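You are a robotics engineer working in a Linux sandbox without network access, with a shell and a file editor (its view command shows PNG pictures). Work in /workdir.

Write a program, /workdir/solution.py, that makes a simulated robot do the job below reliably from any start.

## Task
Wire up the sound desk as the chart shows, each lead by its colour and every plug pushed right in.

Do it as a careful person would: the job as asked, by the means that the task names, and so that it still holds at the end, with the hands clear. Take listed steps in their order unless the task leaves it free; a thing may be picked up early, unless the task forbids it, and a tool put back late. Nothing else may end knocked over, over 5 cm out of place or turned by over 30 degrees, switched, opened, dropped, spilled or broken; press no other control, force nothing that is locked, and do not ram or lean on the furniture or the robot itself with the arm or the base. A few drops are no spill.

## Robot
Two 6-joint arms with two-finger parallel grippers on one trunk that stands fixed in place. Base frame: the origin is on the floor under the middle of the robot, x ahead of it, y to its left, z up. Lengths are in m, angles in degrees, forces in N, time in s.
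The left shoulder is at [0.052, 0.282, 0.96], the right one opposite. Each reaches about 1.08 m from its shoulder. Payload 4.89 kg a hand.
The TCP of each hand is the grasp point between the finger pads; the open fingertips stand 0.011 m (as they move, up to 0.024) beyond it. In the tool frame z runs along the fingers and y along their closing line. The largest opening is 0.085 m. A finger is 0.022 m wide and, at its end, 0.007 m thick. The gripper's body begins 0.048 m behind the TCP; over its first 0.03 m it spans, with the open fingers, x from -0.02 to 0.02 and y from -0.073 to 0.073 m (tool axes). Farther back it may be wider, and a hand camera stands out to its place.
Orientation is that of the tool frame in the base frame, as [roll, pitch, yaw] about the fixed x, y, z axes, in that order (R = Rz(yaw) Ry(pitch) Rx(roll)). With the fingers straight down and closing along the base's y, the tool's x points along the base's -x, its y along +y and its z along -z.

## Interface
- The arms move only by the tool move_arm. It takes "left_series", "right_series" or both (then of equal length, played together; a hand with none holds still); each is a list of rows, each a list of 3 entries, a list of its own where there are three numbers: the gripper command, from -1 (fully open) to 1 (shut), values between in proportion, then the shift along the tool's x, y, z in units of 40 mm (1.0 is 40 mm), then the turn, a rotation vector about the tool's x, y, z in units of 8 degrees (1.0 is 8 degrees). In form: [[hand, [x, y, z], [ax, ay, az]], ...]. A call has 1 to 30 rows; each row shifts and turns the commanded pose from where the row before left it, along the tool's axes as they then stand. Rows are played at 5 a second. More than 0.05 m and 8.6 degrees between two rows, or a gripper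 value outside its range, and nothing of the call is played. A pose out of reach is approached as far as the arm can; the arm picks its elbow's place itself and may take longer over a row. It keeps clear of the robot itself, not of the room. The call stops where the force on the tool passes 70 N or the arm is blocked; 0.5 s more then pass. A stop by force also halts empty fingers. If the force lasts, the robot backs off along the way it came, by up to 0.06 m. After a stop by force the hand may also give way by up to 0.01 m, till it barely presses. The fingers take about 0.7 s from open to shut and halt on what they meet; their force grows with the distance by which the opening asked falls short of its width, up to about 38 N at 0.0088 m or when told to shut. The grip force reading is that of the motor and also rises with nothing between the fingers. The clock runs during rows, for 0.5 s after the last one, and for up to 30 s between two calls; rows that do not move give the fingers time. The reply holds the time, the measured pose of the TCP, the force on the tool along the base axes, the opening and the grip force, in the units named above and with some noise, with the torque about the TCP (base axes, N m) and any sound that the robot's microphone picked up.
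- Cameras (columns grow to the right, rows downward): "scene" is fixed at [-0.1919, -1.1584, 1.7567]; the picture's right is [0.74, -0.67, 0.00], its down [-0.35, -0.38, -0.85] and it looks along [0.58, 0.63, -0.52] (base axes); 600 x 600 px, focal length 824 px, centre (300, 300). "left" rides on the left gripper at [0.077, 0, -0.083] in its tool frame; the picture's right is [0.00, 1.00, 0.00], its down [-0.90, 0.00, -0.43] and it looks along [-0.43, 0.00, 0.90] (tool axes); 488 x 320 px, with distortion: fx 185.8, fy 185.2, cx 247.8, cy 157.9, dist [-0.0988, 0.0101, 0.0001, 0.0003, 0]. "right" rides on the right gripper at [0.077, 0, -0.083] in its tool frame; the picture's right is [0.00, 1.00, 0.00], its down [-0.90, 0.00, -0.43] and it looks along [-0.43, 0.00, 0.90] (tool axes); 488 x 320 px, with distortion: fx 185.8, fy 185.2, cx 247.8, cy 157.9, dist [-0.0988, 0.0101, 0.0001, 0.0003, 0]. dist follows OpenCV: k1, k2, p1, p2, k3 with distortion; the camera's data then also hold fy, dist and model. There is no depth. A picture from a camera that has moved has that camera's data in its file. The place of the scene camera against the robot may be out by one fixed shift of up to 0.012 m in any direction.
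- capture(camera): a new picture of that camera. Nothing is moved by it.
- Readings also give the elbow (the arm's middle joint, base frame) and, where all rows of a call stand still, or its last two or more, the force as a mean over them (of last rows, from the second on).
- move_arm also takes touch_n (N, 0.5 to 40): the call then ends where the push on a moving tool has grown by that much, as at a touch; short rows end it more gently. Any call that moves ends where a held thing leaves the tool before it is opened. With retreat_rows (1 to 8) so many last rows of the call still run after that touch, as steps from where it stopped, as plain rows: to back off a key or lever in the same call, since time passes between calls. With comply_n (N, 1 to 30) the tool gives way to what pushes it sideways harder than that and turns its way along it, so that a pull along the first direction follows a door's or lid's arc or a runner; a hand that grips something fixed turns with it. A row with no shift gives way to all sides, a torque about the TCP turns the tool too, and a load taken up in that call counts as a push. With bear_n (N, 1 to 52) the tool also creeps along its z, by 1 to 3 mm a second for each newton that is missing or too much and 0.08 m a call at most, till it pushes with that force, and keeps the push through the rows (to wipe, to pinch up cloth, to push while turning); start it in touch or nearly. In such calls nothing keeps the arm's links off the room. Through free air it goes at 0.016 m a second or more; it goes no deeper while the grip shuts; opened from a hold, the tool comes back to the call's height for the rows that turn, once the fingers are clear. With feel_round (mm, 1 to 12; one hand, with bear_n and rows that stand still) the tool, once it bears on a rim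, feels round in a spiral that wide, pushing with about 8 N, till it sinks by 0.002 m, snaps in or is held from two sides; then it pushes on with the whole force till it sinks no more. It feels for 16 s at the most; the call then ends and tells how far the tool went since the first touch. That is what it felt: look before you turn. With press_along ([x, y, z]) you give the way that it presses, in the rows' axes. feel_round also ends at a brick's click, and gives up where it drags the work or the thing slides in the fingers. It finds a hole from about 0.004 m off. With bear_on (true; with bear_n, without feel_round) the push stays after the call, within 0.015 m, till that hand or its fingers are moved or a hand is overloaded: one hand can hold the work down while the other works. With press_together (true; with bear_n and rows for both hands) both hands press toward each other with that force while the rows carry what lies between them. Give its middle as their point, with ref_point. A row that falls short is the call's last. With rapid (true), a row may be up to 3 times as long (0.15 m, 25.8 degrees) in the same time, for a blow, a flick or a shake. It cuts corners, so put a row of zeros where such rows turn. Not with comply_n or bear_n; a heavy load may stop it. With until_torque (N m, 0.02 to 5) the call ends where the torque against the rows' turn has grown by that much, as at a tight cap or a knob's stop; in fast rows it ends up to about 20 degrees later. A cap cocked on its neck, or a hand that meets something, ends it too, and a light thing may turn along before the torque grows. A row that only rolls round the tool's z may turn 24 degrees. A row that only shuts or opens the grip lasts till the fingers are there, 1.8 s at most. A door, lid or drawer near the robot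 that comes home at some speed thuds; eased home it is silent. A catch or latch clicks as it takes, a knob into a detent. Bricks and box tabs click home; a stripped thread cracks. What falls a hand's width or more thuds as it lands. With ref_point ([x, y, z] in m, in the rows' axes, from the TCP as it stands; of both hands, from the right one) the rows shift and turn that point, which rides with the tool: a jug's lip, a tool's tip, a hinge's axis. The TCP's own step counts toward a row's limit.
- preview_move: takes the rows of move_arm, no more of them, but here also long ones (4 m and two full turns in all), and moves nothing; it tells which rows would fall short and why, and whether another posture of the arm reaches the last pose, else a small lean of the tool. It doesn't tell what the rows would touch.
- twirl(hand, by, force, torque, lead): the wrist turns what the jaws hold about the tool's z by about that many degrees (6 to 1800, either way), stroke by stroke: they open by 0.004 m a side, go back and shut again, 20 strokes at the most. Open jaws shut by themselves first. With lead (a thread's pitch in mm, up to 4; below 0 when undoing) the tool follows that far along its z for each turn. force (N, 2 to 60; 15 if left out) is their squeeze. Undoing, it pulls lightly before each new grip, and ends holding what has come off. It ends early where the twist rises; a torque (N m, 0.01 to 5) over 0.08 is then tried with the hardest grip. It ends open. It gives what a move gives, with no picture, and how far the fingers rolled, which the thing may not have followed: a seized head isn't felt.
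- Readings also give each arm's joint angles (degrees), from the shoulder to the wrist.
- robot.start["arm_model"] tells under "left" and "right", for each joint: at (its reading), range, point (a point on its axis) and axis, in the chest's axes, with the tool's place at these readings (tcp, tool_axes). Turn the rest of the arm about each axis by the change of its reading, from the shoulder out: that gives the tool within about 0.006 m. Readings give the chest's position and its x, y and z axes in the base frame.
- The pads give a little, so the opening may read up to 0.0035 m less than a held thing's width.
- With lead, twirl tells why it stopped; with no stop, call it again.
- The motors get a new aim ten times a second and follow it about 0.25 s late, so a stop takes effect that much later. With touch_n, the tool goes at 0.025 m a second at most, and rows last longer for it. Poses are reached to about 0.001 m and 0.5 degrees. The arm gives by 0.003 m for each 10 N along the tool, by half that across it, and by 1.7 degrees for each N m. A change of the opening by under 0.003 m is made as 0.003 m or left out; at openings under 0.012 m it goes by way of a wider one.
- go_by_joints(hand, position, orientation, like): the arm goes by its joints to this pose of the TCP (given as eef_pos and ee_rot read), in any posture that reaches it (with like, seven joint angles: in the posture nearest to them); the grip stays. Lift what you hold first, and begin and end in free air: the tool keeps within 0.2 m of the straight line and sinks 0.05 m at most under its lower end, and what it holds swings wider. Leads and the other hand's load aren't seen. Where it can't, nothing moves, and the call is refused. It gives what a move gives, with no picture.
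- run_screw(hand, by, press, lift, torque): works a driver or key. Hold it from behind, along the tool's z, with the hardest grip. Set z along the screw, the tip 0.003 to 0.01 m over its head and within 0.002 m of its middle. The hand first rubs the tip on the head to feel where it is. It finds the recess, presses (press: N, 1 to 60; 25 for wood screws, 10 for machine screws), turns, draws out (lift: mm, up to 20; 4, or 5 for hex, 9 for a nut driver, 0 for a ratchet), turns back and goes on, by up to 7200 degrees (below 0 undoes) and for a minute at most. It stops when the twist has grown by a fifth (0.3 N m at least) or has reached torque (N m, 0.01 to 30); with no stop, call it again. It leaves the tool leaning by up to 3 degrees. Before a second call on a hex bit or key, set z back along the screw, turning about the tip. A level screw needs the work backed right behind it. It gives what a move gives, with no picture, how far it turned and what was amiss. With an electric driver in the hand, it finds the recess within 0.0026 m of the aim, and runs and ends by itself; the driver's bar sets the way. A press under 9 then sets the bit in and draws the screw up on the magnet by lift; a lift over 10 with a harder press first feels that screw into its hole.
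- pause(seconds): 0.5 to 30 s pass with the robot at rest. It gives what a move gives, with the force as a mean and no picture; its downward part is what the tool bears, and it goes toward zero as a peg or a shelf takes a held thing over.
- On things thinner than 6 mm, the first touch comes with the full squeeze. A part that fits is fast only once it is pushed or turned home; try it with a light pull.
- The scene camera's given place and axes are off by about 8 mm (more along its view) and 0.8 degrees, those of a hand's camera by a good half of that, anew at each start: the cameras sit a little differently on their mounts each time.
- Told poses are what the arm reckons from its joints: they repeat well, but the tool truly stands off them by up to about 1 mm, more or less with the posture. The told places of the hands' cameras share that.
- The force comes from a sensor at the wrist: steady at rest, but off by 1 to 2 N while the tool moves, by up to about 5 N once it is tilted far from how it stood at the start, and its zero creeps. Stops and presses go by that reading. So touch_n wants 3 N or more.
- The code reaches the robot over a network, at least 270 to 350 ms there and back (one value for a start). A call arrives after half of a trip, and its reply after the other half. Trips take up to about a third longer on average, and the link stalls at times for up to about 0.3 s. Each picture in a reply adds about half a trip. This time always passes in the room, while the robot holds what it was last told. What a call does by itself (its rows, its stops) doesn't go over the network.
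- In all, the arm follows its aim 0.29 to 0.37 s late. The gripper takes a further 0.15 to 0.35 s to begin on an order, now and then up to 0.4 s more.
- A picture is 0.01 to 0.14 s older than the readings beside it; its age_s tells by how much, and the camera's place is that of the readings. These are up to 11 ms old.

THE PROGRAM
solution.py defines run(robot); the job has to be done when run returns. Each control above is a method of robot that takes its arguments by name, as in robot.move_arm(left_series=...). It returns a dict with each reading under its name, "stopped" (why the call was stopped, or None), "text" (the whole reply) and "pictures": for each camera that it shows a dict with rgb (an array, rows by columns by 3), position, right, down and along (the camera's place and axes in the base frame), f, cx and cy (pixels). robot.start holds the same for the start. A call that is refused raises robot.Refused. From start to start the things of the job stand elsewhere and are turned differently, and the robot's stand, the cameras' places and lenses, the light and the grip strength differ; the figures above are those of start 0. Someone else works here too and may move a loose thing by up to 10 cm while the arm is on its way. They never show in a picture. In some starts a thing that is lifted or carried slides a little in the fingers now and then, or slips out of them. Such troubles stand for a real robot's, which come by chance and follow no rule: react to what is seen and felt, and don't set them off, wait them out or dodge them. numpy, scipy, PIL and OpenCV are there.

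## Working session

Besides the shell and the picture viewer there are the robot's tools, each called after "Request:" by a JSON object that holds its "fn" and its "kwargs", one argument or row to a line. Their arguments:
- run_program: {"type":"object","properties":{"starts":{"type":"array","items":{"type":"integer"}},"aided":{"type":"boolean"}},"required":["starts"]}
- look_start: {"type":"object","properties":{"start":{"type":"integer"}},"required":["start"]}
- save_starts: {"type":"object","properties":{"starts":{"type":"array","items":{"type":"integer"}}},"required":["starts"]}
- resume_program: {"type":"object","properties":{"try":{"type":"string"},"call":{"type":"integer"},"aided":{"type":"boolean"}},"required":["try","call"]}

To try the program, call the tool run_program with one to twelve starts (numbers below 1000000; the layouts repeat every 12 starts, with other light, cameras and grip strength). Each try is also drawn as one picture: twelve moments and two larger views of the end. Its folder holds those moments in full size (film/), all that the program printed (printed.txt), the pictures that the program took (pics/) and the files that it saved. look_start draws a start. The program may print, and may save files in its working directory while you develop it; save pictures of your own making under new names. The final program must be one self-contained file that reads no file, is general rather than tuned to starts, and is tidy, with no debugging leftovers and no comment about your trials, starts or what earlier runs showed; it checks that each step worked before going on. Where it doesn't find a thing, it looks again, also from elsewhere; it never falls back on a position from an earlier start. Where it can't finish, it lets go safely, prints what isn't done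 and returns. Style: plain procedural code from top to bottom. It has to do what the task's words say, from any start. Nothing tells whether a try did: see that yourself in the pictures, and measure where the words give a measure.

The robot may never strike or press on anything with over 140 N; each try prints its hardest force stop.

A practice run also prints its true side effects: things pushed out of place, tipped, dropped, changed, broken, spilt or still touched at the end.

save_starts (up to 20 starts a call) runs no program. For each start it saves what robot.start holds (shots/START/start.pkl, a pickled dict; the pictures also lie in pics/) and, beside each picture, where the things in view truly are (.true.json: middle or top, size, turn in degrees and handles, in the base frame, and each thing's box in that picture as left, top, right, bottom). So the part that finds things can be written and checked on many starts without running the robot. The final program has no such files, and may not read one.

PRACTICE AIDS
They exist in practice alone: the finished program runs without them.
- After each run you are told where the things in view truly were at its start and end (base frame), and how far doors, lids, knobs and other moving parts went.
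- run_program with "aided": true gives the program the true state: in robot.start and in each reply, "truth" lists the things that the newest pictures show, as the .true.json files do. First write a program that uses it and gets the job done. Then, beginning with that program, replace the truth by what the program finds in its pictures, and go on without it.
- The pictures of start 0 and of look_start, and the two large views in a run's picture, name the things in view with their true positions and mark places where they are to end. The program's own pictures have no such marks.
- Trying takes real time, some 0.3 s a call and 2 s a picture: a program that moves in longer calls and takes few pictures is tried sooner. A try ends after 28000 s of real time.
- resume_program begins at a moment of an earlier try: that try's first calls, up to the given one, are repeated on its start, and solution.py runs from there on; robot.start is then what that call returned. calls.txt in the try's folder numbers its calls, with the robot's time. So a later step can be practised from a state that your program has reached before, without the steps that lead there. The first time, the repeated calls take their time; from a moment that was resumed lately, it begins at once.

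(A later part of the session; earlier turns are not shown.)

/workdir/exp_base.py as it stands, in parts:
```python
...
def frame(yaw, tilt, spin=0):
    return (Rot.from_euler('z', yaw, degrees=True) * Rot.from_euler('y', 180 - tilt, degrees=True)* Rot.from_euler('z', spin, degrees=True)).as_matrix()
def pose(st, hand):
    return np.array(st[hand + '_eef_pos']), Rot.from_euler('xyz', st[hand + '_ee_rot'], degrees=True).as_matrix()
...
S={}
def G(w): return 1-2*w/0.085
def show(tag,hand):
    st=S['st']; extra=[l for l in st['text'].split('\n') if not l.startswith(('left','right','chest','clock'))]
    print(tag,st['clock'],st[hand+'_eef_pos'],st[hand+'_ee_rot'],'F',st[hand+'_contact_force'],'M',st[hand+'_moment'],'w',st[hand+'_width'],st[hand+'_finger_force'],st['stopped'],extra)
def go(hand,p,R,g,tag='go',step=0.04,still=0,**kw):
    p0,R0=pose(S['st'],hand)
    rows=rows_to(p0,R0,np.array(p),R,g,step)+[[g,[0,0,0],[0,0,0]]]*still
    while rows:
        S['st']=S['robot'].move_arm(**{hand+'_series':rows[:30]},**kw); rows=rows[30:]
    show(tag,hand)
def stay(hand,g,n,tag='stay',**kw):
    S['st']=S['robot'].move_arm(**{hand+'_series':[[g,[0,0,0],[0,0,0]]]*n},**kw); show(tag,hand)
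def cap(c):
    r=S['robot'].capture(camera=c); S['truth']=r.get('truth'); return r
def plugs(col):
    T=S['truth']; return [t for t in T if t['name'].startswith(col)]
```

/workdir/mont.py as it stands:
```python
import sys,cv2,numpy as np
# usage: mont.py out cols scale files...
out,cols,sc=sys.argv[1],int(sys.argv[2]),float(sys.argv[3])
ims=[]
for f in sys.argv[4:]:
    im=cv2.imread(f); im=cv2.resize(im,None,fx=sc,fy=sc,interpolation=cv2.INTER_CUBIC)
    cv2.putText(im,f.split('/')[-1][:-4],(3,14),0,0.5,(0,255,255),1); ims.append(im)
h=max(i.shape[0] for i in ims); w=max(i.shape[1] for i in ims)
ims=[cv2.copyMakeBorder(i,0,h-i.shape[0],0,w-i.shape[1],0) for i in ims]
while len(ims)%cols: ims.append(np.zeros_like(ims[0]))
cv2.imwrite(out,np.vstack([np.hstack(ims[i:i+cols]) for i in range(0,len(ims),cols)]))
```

Request:
{"fn": "run_program", "kwargs": {
  "starts": [4],
  "aided": true
}}

```text
start 4: the program ran to its end; ended at 69 s after 39 calls; force stops 0; side effects: none; picture: runs/004_start4/film.png
truly, at the start (base frame, m): yellow lead middle [0.866, -0.37, 0.743]; yellow plug middle [0.828, -0.18, 0.747], turned 12.0 degrees; yellow plug middle [0.903, -0.559, 0.747], turned -169.0 degrees; green lead middle [0.691, 0.147, 0.743]; green plug middle [0.702, 0.339, 0.747], turned 0.0 degrees; green plug middle [0.681, -0.046, 0.747], turned 136.0 degrees; blue lead middle [0.82, 0.155, 0.743]; blue plug middle [0.828, 0.348, 0.747], turned 178.0 degrees; blue plug middle [0.815, -0.037, 0.747], turned -1.0 degrees; red lead middle [0.63, -0.25, 0.743]; red plug middle [0.632, -0.057, 0.747], turned 0.0 degrees; red plug middle [0.626, -0.443, 0.747], turned 179.0 degrees; purple lead middle [0.773, 0.118, 0.743]; purple plug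 middle [0.764, 0.311, 0.747], turned 3.0 degrees; purple plug middle [0.781, -0.075, 0.747], turned -178.0 degrees; studio speaker middle [0.92, -0.313, 0.808], turned -90.0 degrees
truly, at the end (base frame, m): yellow lead middle [0.866, -0.37, 0.743]; yellow plug middle [0.828, -0.18, 0.747], turned 12.0 degrees; yellow plug middle [0.903, -0.559, 0.747], turned -169.0 degrees; green lead middle [0.732, 0.094, 0.751]; green plug middle [0.684, 0.275, 0.747], turned 4.0 degrees; green plug middle [0.861, -0.01, 0.774], turned -102.0 degrees; blue lead middle [0.82, 0.155, 0.743]; blue plug middle [0.828, 0.348, 0.747], turned 178.0 degrees; blue plug middle [0.815, -0.037, 0.747], turned -1.0 degrees; red lead middle [0.63, -0.25, 0.743]; red plug middle [0.632, -0.057, 0.747], turned 0.0 degrees; red plug middle [0.626, -0.443, 0.747], turned 179.0 degrees; purple lead middle [0.773, 0.118, 0.743]; purple plug middle [0.764, 0.311, 0.747], turned 3.0 degrees; purple plug middle [0.781, -0.075, 0.747], turned -178.0 degrees; jingle player middle [0.92, 0.102, 0.774], turned -90.0 degrees
e commanded pose now lies on the row's line, as far along as the tool got"]
stay 48.5 [0.8204, -0.0098, 0.7948] [-179.8, 19.8, 180.0] F [-0.1, 0.7, -0.7] M [-0.15, 0.22, -0.06] w 0.0139 27.7 None []
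feel 55.4 [0.8499, -0.0102, 0.7974] [179.1, 10.7, -180.0] F [-1.5, -0.6, -0.7] M [-0.08, 0.15, -0.07] w 0.0139 27.7 stopped in row 5 (left hand): it sank and bears again, or is held from two sides; the commanded pose is now the measured one ['the left tool went since the first touch: [0.0285, -0.0005, 0.0022]', 'heard: snap', 'stopped in row 5 (left hand): it sank and bears again, or is held from two sides; the commanded pose is now the measured one']
[{'name': 'green lead', 'centre': [0.732, 0.094, 0.751], 'corners': [[0.686, 0.243, 0.747], [0.686, 0.243, 0.747], [0.792, -0.004, 0.768], [0.828, -0.01, 0.774]], 'top_z': 0.774}, {'name': 'green plug', 'centre': [0.684, 0.275, 0.747], 'size': [0.014, 0.014, 0.07], 'yaw': 4.0, 'tilt': 90, 'foot_top_z': [0.739, 0.756]}, {'name': 'green plug', 'centre': [0.861, -0.01, 0.774], 'size': [0.014, 0.014, 0.07], 'yaw': -100.0, 'tilt': 90, 'foot_top_z': [0.767, 0.781]}]
pull 58.2 [0.8498, -0.0103, 0.7974] [179.0, 11.0, -179.9] F [1.1, 0.5, 0.3] M [-0.11, 0.05, -0.04] w 0.0139 28.1 stopped in row 4 (left hand): the force on the tool changed by as much as was asked; the commanded pose now lies on the row's line, as far along as the tool got ["stopped in row 4 (left hand): the force on the tool changed by as much as was asked; the commanded pose now lies on the row's line, as far along as the tool got"]
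stay 59.9 [0.8498, -0.0103, 0.7974] [179.0, 10.9, -179.9] F [0.5, 0.2, 0.2] M [-0.1, 0.04, -0.04] w 0.0139 27.8 None []
open 62.5 [0.8498, -0.0103, 0.7972] [179.0, 10.9, -179.9] F [0.1, 0.8, 0.2] M [-0.14, 0.01, -0.02] w 0.0236 0.0 None []
up 65.0 [0.8296, -0.0106, 0.8768] [179.0, 10.9, -179.9] F [0.8, 0.8, 0.1] M [-0.13, 0.11, -0.03] w 0.0236 0.1 None []
go 68.1 [0.7501, 0.1005, 0.9504] [-179.9, 10.0, -179.8] F [0.3, 0.6, 0.2] M [-0.08, 0.05, -0.03] w 0.0852 0.0 None []
[{'name': 'green lead', 'centre': [0.732, 0.094, 0.751], 'corners': [[0.686, 0.243, 0.747], [0.686, 0.243, 0.747], [0.792, -0.005, 0.768], [0.828, -0.01, 0.774]], 'top_z': 0.774}, {'name': 'green plug', 'centre': [0.684, 0.275, 0.747], 'size': [0.014, 0.014, 0.07], 'yaw': 4.0, 'tilt': 90, 'foot_top_z': [0.739, 0.756]}, {'name': 'green plug', 'centre': [0.861, -0.01, 0.774], 'size': [0.014, 0.014, 0.07], 'yaw': -102.0, 'tilt': 90, 'foot_top_z': [0.767, 0.781]}]
```

```bash
cd /workdir/runs/004_start4; cat printed.txt | cut -c1-600; cd pics; python3 /workdir/mont.py /workdir/v/a.png 3 1.3 $(ls *left.png | tail -n +3 | tail -9)
```

```text
go 3.7 [0.6201, 0.1003, 0.8003] [-179.9, 20.1, 89.8] F [0.0, -0.3, 0.6] M [0.08, 0.02, 0.04] w 0.0139 0.0 None []
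touch14 6.9 [0.62, 0.1, 0.7667] [-179.9, 20.0, 89.9] F [-0.3, 0.1, 0.5] M [-0.04, 0.03, 0.04] w 0.0139 0.1 stopped in row 11 (left hand): the force on the tool changed by as much as was asked; the commanded pose now lies on the row's line, as far along as the tool got ["stopped in row 11 (left hand): the force on the tool changed by as much as was asked; the commanded pose now lies on the row's line, as far along as the tool got"]
stay 8.5 [0.62, 0.1, 0.7667] [-179.9, 20.0, 89.9] F [0.2, 0.4, -0.2] M [-0.06, 0.06, 0.03] w 0.0139 0.0 None []
go 10.6 [0.6201, 0.0999, 0.78] [-179.9, 20.0, 90.4] F [0.4, 0.3, 0.0] M [-0.03, 0.06, 0.0] w 0.0299 0.1 None []
touch30 12.7 [0.6202, 0.1001, 0.7658] [179.8, 19.7, 89.8] F [0.4, 0.2, 1.2] M [-0.05, 0.11, 0.01] w 0.0299 0.3 stopped in row 6 (left hand): the force on the tool changed by as much as was asked; the commanded pose now lies on the row's line, as far along as the tool got ["stopped in row 6 (left hand): the force on the tool changed by as much as was asked; the commanded pose now lies on the row's line, as far along as the tool got"]
stay 14.4 [0.6202, 0.1002, 0.7659] [179.7, 19.7, 89.7] F [0.3, 0.4, 0.7] M [-0.03, 0.08, 0.01] w 0.0299 0.2 None []
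go 16.8 [0.6194, 0.1002, 0.7796] [-179.8, 0.3, 90.1] F [-0.1, 0.5, 0.0] M [-0.08, -0.02, 0.0] w 0.0139 0.0 None []
touch14 vertical 19.0 [0.6201, 0.1, 0.7643] [179.9, 0.0, 90.1] F [0.1, 0.4, 1.4] M [-0.09, 0.07, 0.03] w 0.0139 0.1 stopped in row 7 (left hand): the force on the tool changed by as much as was asked; the commanded pose now lies on the row's line, as far along as the tool got ["stopped in row 7 (left hand): the force on the tool changed by as much as was asked; the commanded pose now lies on the row's line, as far along as the tool got"]
stay 20.7 [0.6201, 0.1, 0.7643] [179.8, 0.0, 90.1] F [1.1, 0.7, 0.4] M [-0.1, 0.18, 0.02] w 0.0139 0.0 None []
go 23.2 [0.621, 0.1003, 0.8202] [-179.8, 20.0, 90.2] F [0.3, 0.8, -0.4] M [-0.13, 0.06, 0.01] w 0.0299 0.0 None []
go 25.3 [0.6804, -0.0274, 0.8167] [-179.9, 20.1, 88.1] F [-0.3, -0.2, -0.3] M [0.01, -0.01, 0.04] w 0.0299 0.0 None []
down 28.9 [0.6821, -0.0259, 0.7681] [179.9, 19.9, 87.7] F [-0.3, 0.6, 0.1] M [-0.07, -0.02, 0.04] w 0.0299 0.1 None []
close 31.6 [0.6821, -0.0258, 0.7681] [179.9, 19.9, 87.7] F [-0.3, 0.3, 0.4] M [-0.01, -0.03, 0.04] w 0.0139 27.6 None []
close 33.3 [0.6821, -0.0258, 0.7681] [179.9, 19.9, 87.7] F [-0.5, 0.4, 0.2] M [-0.05, -0.04, 0.05] w 0.0139 28.3 None []
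tip in tool [-0.0447 -0.0002  0.0386]
lift 35.5 [0.6819, -0.0254, 0.8077] [179.9, 19.9, 87.7] F [0.3, -0.1, -0.2] M [0.01, 0.05, 0.01] w 0.0139 28.3 None []
carry 39.5 [0.76, -0.0095, 0.815] [179.8, 20.3, 180.0] F [1.4, 0.9, 0.1] M [-0.13, 0.21, -0.04] w 0.0139 27.9 None []
pre 42.6 [0.8035, -0.0095, 0.7944] [-179.8, 19.9, 180.0] F [1.3, 0.8, 0.0] M [-0.15, 0.2, -0.04] w 0.0139 27.4 None []
in 46.3 [0.8205, -0.0097, 0.7946] [-179.8, 19.8, 180.0] F [0.2, 0.6, -0.1] M [-0.16, 0.19, -0.06] w 0.0139 28.1 stopped in row 11 (left hand): the force on the tool changed by as much as was asked; the commanded pose now lies on the row's line, as far along as the tool got ["stopped in row 11 (left hand): the force on the tool changed by as much as was asked; the commanded pose now lies on the row's line, as far along as the tool got"]
stay 48.5 [0.8204, -0.0098, 0.7948] [-179.8, 19.8, 180.0] F [-0.1, 0.7, -0.7] M [-0.15, 0.22, -0.06] w 0.0139 27.7 None []
feel 55.4 [0.8499, -0.0102, 0.7974] [179.1, 10.7, -180.0] F [-1.5, -0.6, -0.7] M [-0.08, 0.15, -0.07] w 0.0139 27.7 stopped in row 5 (left hand): it sank and bears again, or is held from two sides; the commanded pose is now the measured one ['the left tool went since the first touch: [0.0285, -0.0005, 0.0022]', 'heard: snap', 'stopped in row 5 (left hand): it sank and bears again, or is held from two sides; the commanded pose is now the measured one']
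[{'name': 'green lead', 'centre': [0.732, 0.094, 0.751], 'corners': [[0.686, 0.243, 0.747], [0.686, 0.243, 0.747], [0.792, -0.004, 0.768], [0.828, -0.01, 0.774]], 'top_z': 0.774}, {'name': 'green plug', 'centre': [0.684, 0.275, 0.747], 'size': [0.014, 0.014, 0.07], 'yaw': 4.0, 'tilt': 90, 'foot_top_z': [0.739, 0.756]}, {'name': 'green plug', 'centre': [0.861, -0.01, 0.774], 'size': [0.014, 0.014, 0.07], 'yaw': -100.0, 'tilt': 90, 'foot_top_z': [0.767, 0.781]}]
pull 58.2 [0.8498, -0.0103, 0.7974] [179.0, 11.0, -179.9] F [1.1, 0.5, 0.3] M [-0.11, 0.05, -0.04] w 0.0139 28.1 stopped in row 4 (left hand): the force on the tool changed by as much as was asked; the commanded pose now lies on the row's line, as far along as the tool got ["stopped in row 4 (left hand): the force on the tool changed by as much as was asked; the commanded pose now lies on the row's line, as far along as the tool got"]
stay 59.9 [0.8498, -0.0103, 0.7974] [179.0, 10.9, -179.9] F [0.5, 0.2, 0.2] M [-0.1, 0.04, -0.04] w 0.0139 27.8 None []
open 62.5 [0.8498, -0.0103, 0.7972] [179.0, 10.9, -179.9] F [0.1, 0.8, 0.2] M [-0.14, 0.01, -0.02] w 0.0236 0.0 None []
up 65.0 [0.8296, -0.0106, 0.8768] [179.0, 10.9, -179.9] F [0.8, 0.8, 0.1] M [-0.13, 0.11, -0.03] w 0.0236 0.1 None []
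go 68.1 [0.7501, 0.1005, 0.9504] [-179.9, 10.0, -179.8] F [0.3, 0.6, 0.2] M [-0.08, 0.05, -0.03] w 0.0852 0.0 None []
[{'name': 'green lead', 'centre': [0.732, 0.094, 0.751], 'corners': [[0.686, 0.243, 0.747], [0.686, 0.243, 0.747], [0.792, -0.005, 0.768], [0.828, -0.01, 0.774]], 'top_z': 0.774}, {'name': 'green plug', 'centre': [0.684, 0.275, 0.747], 'size': [0.014, 0.014, 0.07], 'yaw': 4.0, 'tilt': 90, 'foot_top_z': [0.739, 0.756]}, {'name': 'green plug', 'centre': [0.861, -0.01, 0.774], 'size': [0.014, 0.014, 0.07], 'yaw': -102.0, 'tilt': 90, 'foot_top_z': [0.767, 0.781]}]
```

View /workdir/v/a.png

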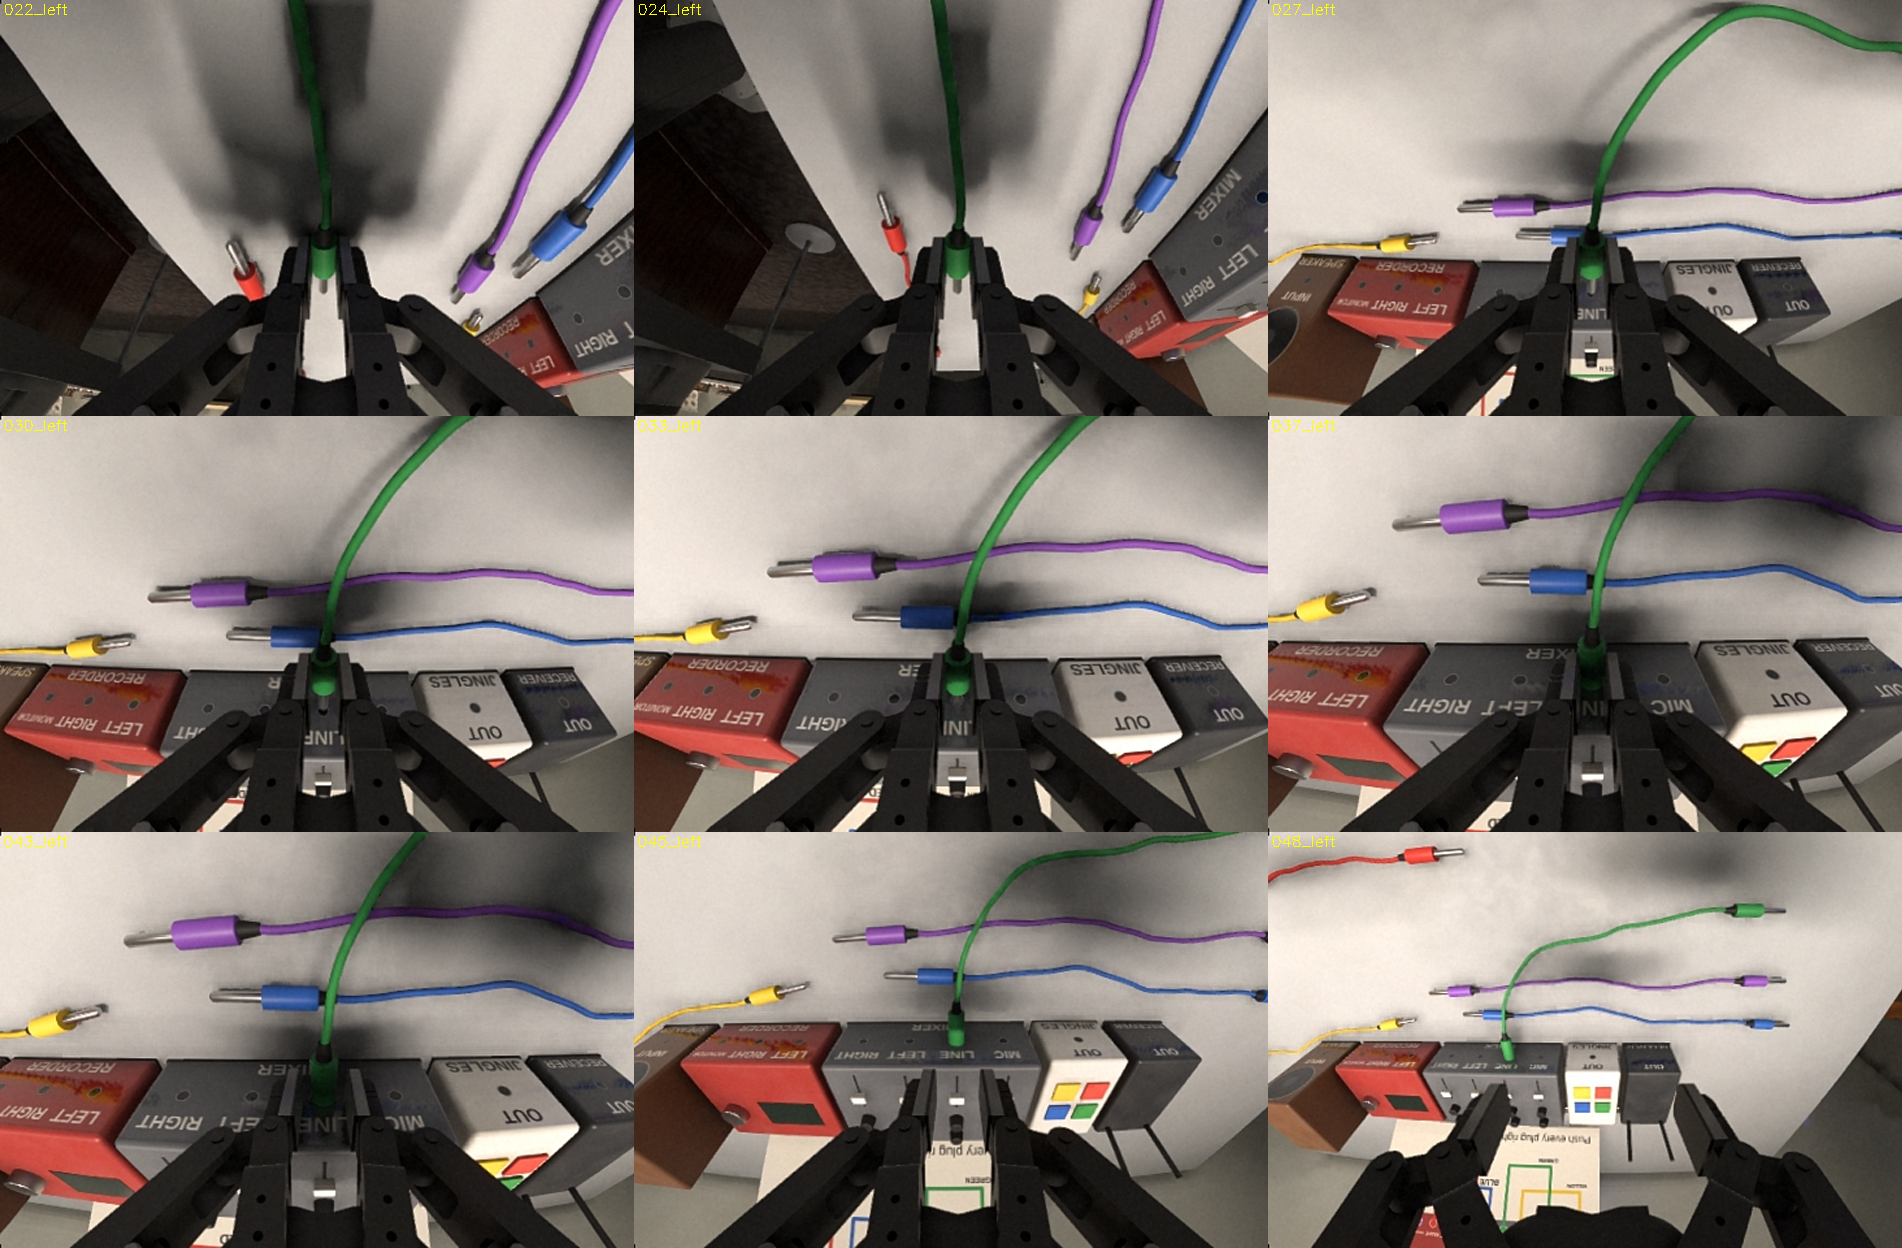

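```bash
cd /workdir
sed -n 20,30p runs/004_start4/calls.txt | tr '\n' ';'
sed -i "s/st\['stopped'\],extra)/(st['stopped'] or '')[30:70],[e for e in extra if not e.startswith('stopped')])/" exp_base.py
cat exp_base.py - > solution.py <<'EOF'
def run(robot):
    S['robot']=robot; h='left'
    stay(h,1,2)
    R=pose(S['st'],h)[1]
    def step(dx,tag):
        S['st']=robot.move_arm(left_series=[[1,list(R.T@[dx,0,0]/0.04),[0,0,0]]]+[[1,[0,0,0],[0,0,0]]]*2); show(tag,h)
    x=0
    for dx in [4,3,3,4,4,4,4,3,2,2,2,2,2,2,2,2]:
        x+=dx; step(dx/1000,str(x))
        if S['st']['left_contact_force'][0]<-40: break
    cap(h); print(plugs('green plug')[-1])
    for dx in [-3,-2,-2,-2,-2,-2,-2]:
        x+=dx; step(dx/1000,str(x))
    cap(h); print(plugs('green plug')[-1])
EOF
```

```text
20 39.5 s move_arm;21 39.9 s capture;22 40.4 s capture;23 42.6 s move_arm;24 43.0 s capture;25 46.3 s move_arm;26 46.7 s capture;27 48.5 s move_arm;28 55.4 s move_arm;29 55.8 s capture;30 56.4 s capture;
```

Request:
{"fn": "resume_program", "kwargs": {
  "try": "004_start4",
  "call": 23,
  "aided": true
}}

```text
start 4: the program ran to its end; ended at 84 s after 26 calls; force stops 0; side effects: sound green lead b is still touched; picture: runs/005_start4/film.png
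truly, at the start (base frame, m): yellow lead middle [0.866, -0.37, 0.743]; yellow plug middle [0.828, -0.18, 0.747], turned 12.0 degrees; yellow plug middle [0.903, -0.559, 0.747], turned -169.0 degrees; green lead middle [0.691, 0.147, 0.743]; green plug middle [0.702, 0.339, 0.747], turned 0.0 degrees; green plug middle [0.681, -0.046, 0.747], turned 136.0 degrees; blue lead middle [0.82, 0.155, 0.743]; blue plug middle [0.828, 0.348, 0.747], turned 178.0 degrees; blue plug middle [0.815, -0.037, 0.747], turned -1.0 degrees; red lead middle [0.63, -0.25, 0.743]; red plug middle [0.632, -0.057, 0.747], turned 0.0 degrees; red plug middle [0.626, -0.443, 0.747], turned 179.0 degrees; purple lead middle [0.773, 0.118, 0.743]; purple plug middle [0.764, 0.311, 0.747], turned 3.0 degrees; purple plug middle [0.781, -0.075, 0.747], turned -178.0 degrees; studio speaker middle [0.92, -0.313, 0.808], turned -90.0 degrees
truly, at the end (base frame, m): yellow lead middle [0.866, -0.37, 0.743]; yellow plug middle [0.828, -0.18, 0.747], turned 12.0 degrees; yellow plug middle [0.903, -0.559, 0.747], turned -169.0 degrees; green lead middle [0.722, 0.095, 0.75]; green plug middle [0.684, 0.278, 0.747], turned 2.0 degrees; green plug middle [0.845, -0.01, 0.773], turned -170.0 degrees; blue lead middle [0.82, 0.155, 0.743]; blue plug middle [0.828, 0.348, 0.747], turned 178.0 degrees; blue plug middle [0.815, -0.037, 0.747], turned -1.0 degrees; red lead middle [0.63, -0.25, 0.743]; red plug middle [0.632, -0.057, 0.747], turned 0.0 degrees; red plug middle [0.626, -0.443, 0.747], turned 179.0 degrees; purple lead middle [0.773, 0.118, 0.743]; purple plug middle [0.764, 0.311, 0.747], turned 3.0 degrees; purple plug middle [0.781, -0.075, 0.747], turned -178.0 degrees; audio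 mixer middle [0.921, -0.031, 0.78], turned -90.0 degrees
.0139 27.9  []
18 52.4 [0.8205, -0.0095, 0.7946] [-179.8, 19.8, -180.0] F [-3.4, 0.9, 1.3] M [-0.16, 0.13, -0.06] w 0.0139 28.0  []
22 54.0 [0.824, -0.0098, 0.7943] [-179.8, 19.7, 180.0] F [-4.2, 0.8, 0.9] M [-0.11, 0.15, -0.02] w 0.0139 27.9  []
26 55.7 [0.827, -0.0099, 0.7945] [-179.9, 19.4, 180.0] F [-7.8, 2.1, 2.6] M [-0.12, 0.33, 0.0] w 0.0139 27.8  []
29 57.3 [0.8287, -0.0103, 0.7947] [-179.9, 19.2, -180.0] F [-11.5, 1.6, 2.5] M [-0.1, 0.38, 0.01] w 0.0139 27.9  []
31 59.0 [0.8302, -0.0103, 0.7952] [-180.0, 19.1, -180.0] F [-14.1, 4.3, 2.4] M [-0.09, 0.43, 0.03] w 0.0139 27.5  []
33 60.7 [0.8314, -0.0104, 0.795] [-180.0, 18.9, 179.9] F [-16.9, 3.0, 3.4] M [-0.08, 0.48, 0.01] w 0.0139 27.7  []
35 62.4 [0.8323, -0.0106, 0.7953] [-180.0, 18.9, -180.0] F [-17.9, 3.4, 4.1] M [-0.09, 0.47, 0.09] w 0.0139 27.6  []
37 64.0 [0.8351, -0.0103, 0.7957] [179.9, 18.9, 179.9] F [-18.0, 4.1, 5.6] M [-0.03, 0.5, 0.08] w 0.0139 28.1  []
39 65.6 [0.837, -0.0106, 0.7961] [-180.0, 18.9, -180.0] F [-18.0, 4.2, 5.1] M [-0.09, 0.51, 0.02] w 0.0139 27.9  []
41 67.3 [0.8394, -0.0105, 0.7963] [179.9, 18.9, -180.0] F [-18.8, 4.7, 6.0] M [-0.07, 0.53, 0.04] w 0.0139 27.8  []
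43 69.0 [0.8408, -0.0104, 0.7964] [-180.0, 18.9, -180.0] F [-18.9, 3.2, 6.3] M [-0.08, 0.56, 0.04] w 0.0139 27.5  []
45 70.7 [0.8434, -0.0105, 0.7966] [-180.0, 19.0, 179.9] F [-17.5, 4.5, 5.0] M [-0.12, 0.5, 0.01] w 0.0139 27.4  []
{'name': 'green plug', 'centre': [0.851, -0.01, 0.774], 'size': [0.014, 0.014, 0.07], 'yaw': -150.0, 'tilt': 91, 'foot_top_z': [0.766, 0.781]}
42 72.8 [0.8432, -0.0104, 0.7966] [-179.9, 19.4, -180.0] F [-8.2, 2.0, 4.4] M [-0.22, 0.3, -0.06] w 0.0139 27.6  []
40 74.5 [0.8431, -0.0104, 0.7966] [-179.8, 19.8, 180.0] F [-1.7, 1.7, 3.2] M [-0.23, 0.18, -0.08] w 0.0139 27.9  []
38 76.2 [0.8429, -0.0103, 0.7966] [-179.7, 20.1, -180.0] F [2.5, 0.8, 2.9] M [-0.25, 0.1, -0.11] w 0.0139 28.0  []
36 77.9 [0.842, -0.0102, 0.7967] [-179.8, 20.3, -180.0] F [6.0, 0.9, 2.8] M [-0.21, -0.02, -0.1] w 0.0139 27.2  []
34 79.5 [0.8397, -0.01, 0.7968] [-179.7, 20.4, -180.0] F [6.6, 0.1, 2.7] M [-0.16, -0.08, -0.09] w 0.0139 28.0  []
32 81.2 [0.8376, -0.0099, 0.7965] [-179.7, 20.4, -180.0] F [7.1, 0.4, 2.3] M [-0.24, -0.05, -0.1] w 0.0139 27.6  []
30 82.8 [0.8369, -0.0099, 0.7964] [-179.7, 20.5, -180.0] F [7.8, -0.3, 1.6] M [-0.14, -0.07, -0.06] w 0.0139 27.6  []
{'name': 'green plug', 'centre': [0.845, -0.01, 0.773], 'size': [0.014, 0.014, 0.07], 'yaw': -170.0, 'tilt': 92, 'foot_top_z': [0.765, 0.781]}
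```

```bash
cd /workdir/runs; d=$(ls -td */ | head -1); echo $d; head -20 $d/printed.txt | cut -c1-200
```

```text
005_start4/
stay 44.1 [0.8034, -0.0093, 0.7946] [-179.8, 19.9, -180.0] F [0.9, 1.1, 0.0] M [-0.18, 0.15, -0.06] w 0.0139 28.0  []
4 45.8 [0.808, -0.0103, 0.7945] [-179.8, 19.9, -180.0] F [0.6, 0.5, 0.0] M [-0.1, 0.11, -0.02] w 0.0139 27.3  []
7 47.4 [0.8108, -0.0092, 0.7949] [-179.8, 19.9, -180.0] F [1.4, 1.2, -0.1] M [-0.2, 0.2, -0.07] w 0.0139 28.1  []
10 49.0 [0.8136, -0.0095, 0.7949] [-179.8, 19.9, -180.0] F [0.9, 0.9, 0.4] M [-0.19, 0.18, -0.06] w 0.0139 27.9  []
14 50.7 [0.8175, -0.0099, 0.7948] [-179.8, 19.9, -180.0] F [0.6, 1.3, 0.3] M [-0.18, 0.13, -0.04] w 0.0139 27.9  []
18 52.4 [0.8205, -0.0095, 0.7946] [-179.8, 19.8, -180.0] F [-3.4, 0.9, 1.3] M [-0.16, 0.13, -0.06] w 0.0139 28.0  []
22 54.0 [0.824, -0.0098, 0.7943] [-179.8, 19.7, 180.0] F [-4.2, 0.8, 0.9] M [-0.11, 0.15, -0.02] w 0.0139 27.9  []
26 55.7 [0.827, -0.0099, 0.7945] [-179.9, 19.4, 180.0] F [-7.8, 2.1, 2.6] M [-0.12, 0.33, 0.0] w 0.0139 27.8  []
29 57.3 [0.8287, -0.0103, 0.7947] [-179.9, 19.2, -180.0] F [-11.5, 1.6, 2.5] M [-0.1, 0.38, 0.01] w 0.0139 27.9  []
31 59.0 [0.8302, -0.0103, 0.7952] [-180.0, 19.1, -180.0] F [-14.1, 4.3, 2.4] M [-0.09, 0.43, 0.03] w 0.0139 27.5  []
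33 60.7 [0.8314, -0.0104, 0.795] [-180.0, 18.9, 179.9] F [-16.9, 3.0, 3.4] M [-0.08, 0.48, 0.01] w 0.0139 27.7  []
35 62.4 [0.8323, -0.0106, 0.7953] [-180.0, 18.9, -180.0] F [-17.9, 3.4, 4.1] M [-0.09, 0.47, 0.09] w 0.0139 27.6  []
37 64.0 [0.8351, -0.0103, 0.7957] [179.9, 18.9, 179.9] F [-18.0, 4.1, 5.6] M [-0.03, 0.5, 0.08] w 0.0139 28.1  []
39 65.6 [0.837, -0.0106, 0.7961] [-180.0, 18.9, -180.0] F [-18.0, 4.2, 5.1] M [-0.09, 0.51, 0.02] w 0.0139 27.9  []
41 67.3 [0.8394, -0.0105, 0.7963] [179.9, 18.9, -180.0] F [-18.8, 4.7, 6.0] M [-0.07, 0.53, 0.04] w 0.0139 27.8  []
43 69.0 [0.8408, -0.0104, 0.7964] [-180.0, 18.9, -180.0] F [-18.9, 3.2, 6.3] M [-0.08, 0.56, 0.04] w 0.0139 27.5  []
45 70.7 [0.8434, -0.0105, 0.7966] [-180.0, 19.0, 179.9] F [-17.5, 4.5, 5.0] M [-0.12, 0.5, 0.01] w 0.0139 27.4  []
{'name': 'green plug', 'centre': [0.851, -0.01, 0.774], 'size': [0.014, 0.014, 0.07], 'yaw': -150.0, 'tilt': 91, 'foot_top_z': [0.766, 0.781]}
42 72.8 [0.8432, -0.0104, 0.7966] [-179.9, 19.4, -180.0] F [-8.2, 2.0, 4.4] M [-0.22, 0.3, -0.06] w 0.0139 27.6  []
40 74.5 [0.8431, -0.0104, 0.7966] [-179.8, 19.8, 180.0] F [-1.7, 1.7, 3.2] M [-0.23, 0.18, -0.08] w 0.0139 27.9  []
```

```bash
cd /workdir
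cat exp_base.py - > solution.py <<'EOF'
def run(robot):
    S['robot']=robot; h='left'
    stay(h,1,2)
    p,R=pose(S['st'],h)
    go(h,p+[0.021,0,0],R,1,'in15',step=0.004,still=2)
    stay(h,G(0.02),4); cap(h); print(plugs('green plug')[-1])
    rear=plugs('green plug')[-1]['centre'][0]-0.026
    R=frame(0,3); p=np.array([rear-0.015,-0.0097,0.774+0.014])
    go(h,p,R,G(0.02),'behind',step=0.01,still=1)
    g=G(0.0105)
    stay(h,g,6); cap(h);cap('scene'); print(plugs('green plug')[-1])
    def step(dx,tag):
        S['st']=robot.move_arm(left_series=[[g,list(R.T@[dx,0,0]/0.04),[0,0,0]]]+[[g,[0,0,0],[0,0,0]]]*2); show(tag,h)
    x=0
    for dx in [2]*16:
        x+=dx; step(dx/1000,str(x))
        if x%8==0: cap(h); print(plugs('green plug')[-1])
        if S['st']['left_contact_force'][0]<-40: break
    cap(h); print(plugs('green plug')[-1])
    step(-0.008,'back'); stay(h,G(0.02),4); cap(h)
    print(plugs('green plug')[-1])
EOF
```

```text
(no output)
```

Request:
{"fn": "resume_program", "kwargs": {
  "try": "004_start4",
  "call": 23,
  "aided": true
}}

```text
start 4: the program ran to its end; ended at 90 s after 32 calls; force stops 0; side effects: none; picture: runs/006_start4/film.png
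truly, at the start (base frame, m): yellow lead middle [0.866, -0.37, 0.743]; yellow plug middle [0.828, -0.18, 0.747], turned 12.0 degrees; yellow plug middle [0.903, -0.559, 0.747], turned -169.0 degrees; green lead middle [0.691, 0.147, 0.743]; green plug middle [0.702, 0.339, 0.747], turned 0.0 degrees; green plug middle [0.681, -0.046, 0.747], turned 136.0 degrees; blue lead middle [0.82, 0.155, 0.743]; blue plug middle [0.828, 0.348, 0.747], turned 178.0 degrees; blue plug middle [0.815, -0.037, 0.747], turned -1.0 degrees; red lead middle [0.63, -0.25, 0.743]; red plug middle [0.632, -0.057, 0.747], turned 0.0 degrees; red plug middle [0.626, -0.443, 0.747], turned 179.0 degrees; purple lead middle [0.773, 0.118, 0.743]; purple plug middle [0.764, 0.311, 0.747], turned 3.0 degrees; purple plug middle [0.781, -0.075, 0.747], turned -178.0 degrees; studio speaker middle [0.92, -0.313, 0.808], turned -90.0 degrees
truly, at the end (base frame, m): yellow lead middle [0.866, -0.37, 0.743]; yellow plug middle [0.828, -0.18, 0.747], turned 12.0 degrees; yellow plug middle [0.903, -0.559, 0.747], turned -169.0 degrees; green lead middle [0.732, 0.094, 0.751]; green plug middle [0.684, 0.275, 0.747], turned 5.0 degrees; green plug middle [0.861, -0.01, 0.774], turned -126.0 degrees; blue lead middle [0.82, 0.155, 0.743]; blue plug middle [0.828, 0.348, 0.747], turned 178.0 degrees; blue plug middle [0.815, -0.037, 0.747], turned -1.0 degrees; red lead middle [0.63, -0.25, 0.743]; red plug middle [0.632, -0.057, 0.747], turned 0.0 degrees; red plug middle [0.626, -0.443, 0.747], turned 179.0 degrees; purple lead middle [0.773, 0.118, 0.743]; purple plug middle [0.764, 0.311, 0.747], turned 3.0 degrees; purple plug middle [0.781, -0.075, 0.747], turned -178.0 degrees; audio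 mixer middle [0.921, -0.031, 0.78], turned -90.0 degrees
] F [-5.8, 0.0, 0.3] M [-0.07, 0.09, 0.01] w 0.0104 0.7  []
{'name': 'green plug', 'centre': [0.847, -0.01, 0.773], 'size': [0.014, 0.014, 0.07], 'yaw': -132.0, 'tilt': 91, 'foot_top_z': [0.766, 0.781]}
10 64.1 [0.8109, -0.0101, 0.7883] [179.8, 2.4, 179.9] F [-9.0, 0.5, 0.9] M [-0.04, 0.19, 0.01] w 0.0104 0.2  []
12 65.7 [0.8119, -0.0104, 0.7881] [179.8, 2.3, 179.9] F [-12.8, 0.8, 2.2] M [0.01, 0.17, 0.03] w 0.0104 0.0  []
14 67.4 [0.8127, -0.0104, 0.7881] [179.7, 2.1, 179.9] F [-17.9, 1.3, 2.8] M [0.03, 0.25, 0.05] w 0.0104 0.3  []
16 69.1 [0.8138, -0.0109, 0.7882] [179.7, 2.0, 179.9] F [-19.2, 1.4, 3.6] M [-0.02, 0.29, 0.04] w 0.0104 0.5  []
{'name': 'green plug', 'centre': [0.85, -0.01, 0.773], 'size': [0.014, 0.014, 0.07], 'yaw': -134.0, 'tilt': 91, 'foot_top_z': [0.766, 0.781]}
18 71.4 [0.814, -0.0109, 0.7882] [179.7, 1.8, 179.9] F [-23.7, 1.3, 3.6] M [-0.03, 0.29, 0.05] w 0.0104 0.1  []
20 73.0 [0.821, -0.0105, 0.7884] [179.8, 2.4, 179.9] F [-10.4, 0.5, 1.1] M [-0.02, 0.2, 0.02] w 0.0104 0.1  []
22 74.7 [0.8227, -0.0105, 0.7882] [179.8, 2.4, 179.9] F [-10.6, -0.6, 1.9] M [0.03, 0.13, 0.01] w 0.0104 0.2  []
24 76.3 [0.8243, -0.0104, 0.7883] [179.8, 2.3, 179.9] F [-12.8, 0.3, 1.5] M [0.02, 0.2, 0.02] w 0.0104 0.0  ['heard: snap']
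{'name': 'green plug', 'centre': [0.861, -0.01, 0.774], 'size': [0.014, 0.014, 0.07], 'yaw': -131.0, 'tilt': 91, 'foot_top_z': [0.766, 0.781]}
26 78.5 [0.8244, -0.0105, 0.7883] [179.7, 2.1, 179.9] F [-17.8, 1.2, 2.4] M [0.05, 0.22, 0.03] w 0.0104 0.5  []
28 80.1 [0.8246, -0.0106, 0.7882] [179.7, 1.8, 179.9] F [-23.4, 1.0, 3.8] M [0.07, 0.34, 0.05] w 0.0104 0.3  []
30 81.8 [0.8247, -0.0107, 0.7882] [179.7, 1.6, 179.9] F [-28.2, 2.5, 4.4] M [0.08, 0.44, 0.06] w 0.0104 0.4  []
32 83.4 [0.8248, -0.0108, 0.7882] [179.6, 1.3, 179.9] F [-35.3, 3.0, 4.8] M [0.07, 0.52, 0.09] w 0.0104 0.0  []
{'name': 'green plug', 'centre': [0.861, -0.01, 0.773], 'size': [0.014, 0.014, 0.07], 'yaw': -134.0, 'tilt': 91, 'foot_top_z': [0.766, 0.781]}
{'name': 'green plug', 'centre': [0.861, -0.01, 0.773], 'size': [0.014, 0.014, 0.07], 'yaw': -134.0, 'tilt': 91, 'foot_top_z': [0.766, 0.781]}
back 86.2 [0.8243, -0.0104, 0.7882] [179.9, 2.3, 179.9] F [-12.0, -1.1, 2.1] M [0.0, 0.22, 0.0] w 0.0104 0.2  []
stay 88.9 [0.8242, -0.0103, 0.7884] [179.9, 2.2, 179.9] F [0.5, 0.2, -0.5] M [-0.02, 0.07, 0.0] w 0.0196 0.1  []
{'name': 'green plug', 'centre': [0.861, -0.01, 0.774], 'size': [0.014, 0.014, 0.07], 'yaw': -126.0, 'tilt': 91, 'foot_top_z': [0.766, 0.781]}
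```

```bash
cd /workdir/runs; d=$(ls -td */ | head -1); echo $d; head -14 $d/printed.txt | cut -c1-200; cd $d/pics; python3 /workdir/mont.py /workdir/v/a.png 3 1.3 $(ls *left.png | tail -n +2 | head -6)
```

```text
006_start4/
stay 44.1 [0.8034, -0.0093, 0.7946] [-179.8, 19.9, -180.0] F [0.9, 1.1, 0.0] M [-0.18, 0.15, -0.06] w 0.0139 28.0  []
in15 46.8 [0.8244, -0.0101, 0.7944] [-179.8, 19.7, -180.0] F [-2.1, 0.4, 0.8] M [-0.08, 0.2, -0.02] w 0.0139 27.6  []
stay 49.0 [0.8247, -0.0098, 0.7946] [-179.8, 19.7, -180.0] F [0.6, 0.7, 0.3] M [-0.13, 0.12, -0.04] w 0.0196 0.1  []
{'name': 'green plug', 'centre': [0.845, -0.01, 0.773], 'size': [0.014, 0.014, 0.07], 'yaw': -132.0, 'tilt': 91, 'foot_top_z': [0.766, 0.781]}
behind 51.5 [0.8039, -0.0093, 0.789] [-179.8, 3.2, -180.0] F [0.7, 0.4, 0.2] M [-0.05, 0.11, 0.0] w 0.0196 0.1  []
stay 54.2 [0.8039, -0.0094, 0.789] [179.8, 2.9, 179.9] F [0.3, 0.3, -0.3] M [-0.03, 0.06, 0.01] w 0.0104 0.0  []
{'name': 'green plug', 'centre': [0.845, -0.01, 0.773], 'size': [0.014, 0.014, 0.07], 'yaw': -132.0, 'tilt': 91, 'foot_top_z': [0.766, 0.781]}
2 56.9 [0.8065, -0.0095, 0.7882] [179.8, 2.9, 179.9] F [0.1, 0.3, -0.5] M [-0.04, 0.02, 0.01] w 0.0104 0.1  []
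4 58.6 [0.8077, -0.0102, 0.7881] [179.8, 2.9, 179.9] F [-0.2, 1.0, -0.1] M [-0.15, 0.07, -0.01] w 0.0104 0.1  []
6 60.2 [0.8085, -0.0098, 0.7879] [179.8, 2.7, 179.9] F [-3.8, -0.2, 0.3] M [-0.03, 0.15, 0.0] w 0.0104 0.1  []
8 61.9 [0.8104, -0.0099, 0.7883] [179.8, 2.6, 179.9] F [-5.8, 0.0, 0.3] M [-0.07, 0.09, 0.01] w 0.0104 0.7  []
{'name': 'green plug', 'centre': [0.847, -0.01, 0.773], 'size': [0.014, 0.014, 0.07], 'yaw': -132.0, 'tilt': 91, 'foot_top_z': [0.766, 0.781]}
10 64.1 [0.8109, -0.0101, 0.7883] [179.8, 2.4, 179.9] F [-9.0, 0.5, 0.9] M [-0.04, 0.19, 0.01] w 0.0104 0.2  []
12 65.7 [0.8119, -0.0104, 0.7881] [179.8, 2.3, 179.9] F [-12.8, 0.8, 2.2] M [0.01, 0.17, 0.03] w 0.0104 0.0  []
```

```bash
cd /workdir
cat exp_base.py - > solution.py <<'EOF'
LOG=[]
def snap(h,tag):
    r=cap(h); LOG.append((h,{k:v for k,v in S['st'].items() if k not in('pictures','truth')},r['pictures'][h],tag,r['truth']))
def ends(col):
    T=S['truth']; lead=[t for t in T if t['name']==col+' lead'][0]; out=[]
    for t in T:
        if t['name']==col+' plug':
            c=np.array(t['centre']); k=np.array(lead['corners']); e=k[np.argmin(abs(np.linalg.norm(k-c,axis=1)-0.033))]
            d=c-e; d[2]=0; out.append((c,d/np.linalg.norm(d),t))
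    return out
def run(robot):
    global show
    S['robot']=robot; S['st']=robot.start; S['truth']=robot.start['truth']
    loud=show
    def show(tag,h):
        if S['st']['stopped'] and tag!='down' or 'heard' in S['st']['text']: loud(tag,h)
    for h,s in (('left',1),('right',-1)):
        o='right' if s>0 else 'left'
        go(o,[0.6,-0.42*s,1.0],frame(0,0),-1)
        for p,R in [([0.75,0.2*s,0.955],frame(0,-5)),([0.80,0.25*s,0.93],frame(-30*s,30)),([0.86,0.10*s,0.97],frame(0,45)),([0.84,0.03*s,0.98],frame(-10*s,35,40)),([0.84,0.12*s,0.98],frame(-10*s,35,-40)),
                    ([0.78,0.0*s,0.86],frame(0,20)),([0.78,0.12*s,0.86],frame(0,20)),([0.78,0.24*s,0.86],frame(0,20))]:
            go(h,p,R,-1,still=1); snap(h,'survey')
    for h,s,col in (('right',-1,'red'),('left',1,'green'),('left',1,'green')):
        o='right' if s>0 else 'left'
        go(o,[0.6,-0.42*s,1.0],frame(0,0),-1)
        go(h,[0.75,0.2*s,0.955],frame(0,-5),-1,still=1); snap(h,'over')
        E=ends(col)
        if not E: continue
        c,d,t=max(E,key=lambda e:e[0][1]*s)
        yaw=np.degrees(np.arctan2(d[1],d[0])); R=frame(yaw,8)
        p=c-0.0135*d-0.0185*R[:,2]
        go(h,p+[0,0,0.07],R,G(0.024),still=1); snap(h,'above')
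        E=ends(col); c2=min(E,key=lambda e:np.linalg.norm(e[0]-c))
        if np.linalg.norm(c2[0]-c)>0.002:
            print('MOVED',c,c2[0]); c,d,t=c2; yaw=np.degrees(np.arctan2(d[1],d[0])); R=frame(yaw,8); p=c-0.0135*d-0.0185*R[:,2]
            go(h,p+[0,0,0.07],R,G(0.024),still=1)
        go(h,p+[0,0,0.008],R,G(0.024),step=0.02)
        go(h,p-[0,0,0.004],R,G(0.024),'down',step=0.003,touch_n=3); z=pose(S['st'],h)[0][2]
        p[2]=z+0.0008
        go(h,p,R,G(0.024)); stay(h,1,1)
        def rep(tag):
            snap(h,tag); q,Q=pose(S['st'],h); E=ends(col)
            if not E: print('unseen'); return
            e=min(E,key=lambda e:np.linalg.norm(e[0]-q))
            print(col,tag,'z',round(q[2],4),(Q.T@(e[0]-q)*1000).round(1),e[2].get('tilt'),S['st'][h+'_width'],S['st'][h+'_finger_force'])
        rep('grip')
        go(h,p+[0,0,0.06],R,1,step=0.02,still=1); rep('lift')
        go(h,[0.66,0.25*s,0.83],frame(0,8),1,step=0.02,still=1); rep('c1')
        go(h,[0.76,0.15*s,0.84],frame(0,8),1,step=0.02,still=1); rep('c2')
        q=np.array([0.62,p[1],p[2]])
        go(h,q+[0,0,0.05],R,1,step=0.02,still=1); rep('c3')
        go(h,q+[0,0,0.001],R,1,'down',step=0.01,touch_n=3); stay(h,G(0.024),3)
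        go(h,q+[0,0,0.12],R,G(0.024))
    go(h,[0.75,0.2*s,0.955],frame(0,-5),-1,still=1); snap(h,'over'); cap('scene')
    pickle.dump(LOG,open('log.pkl','wb'))
EOF
```

```text
(no output)
```

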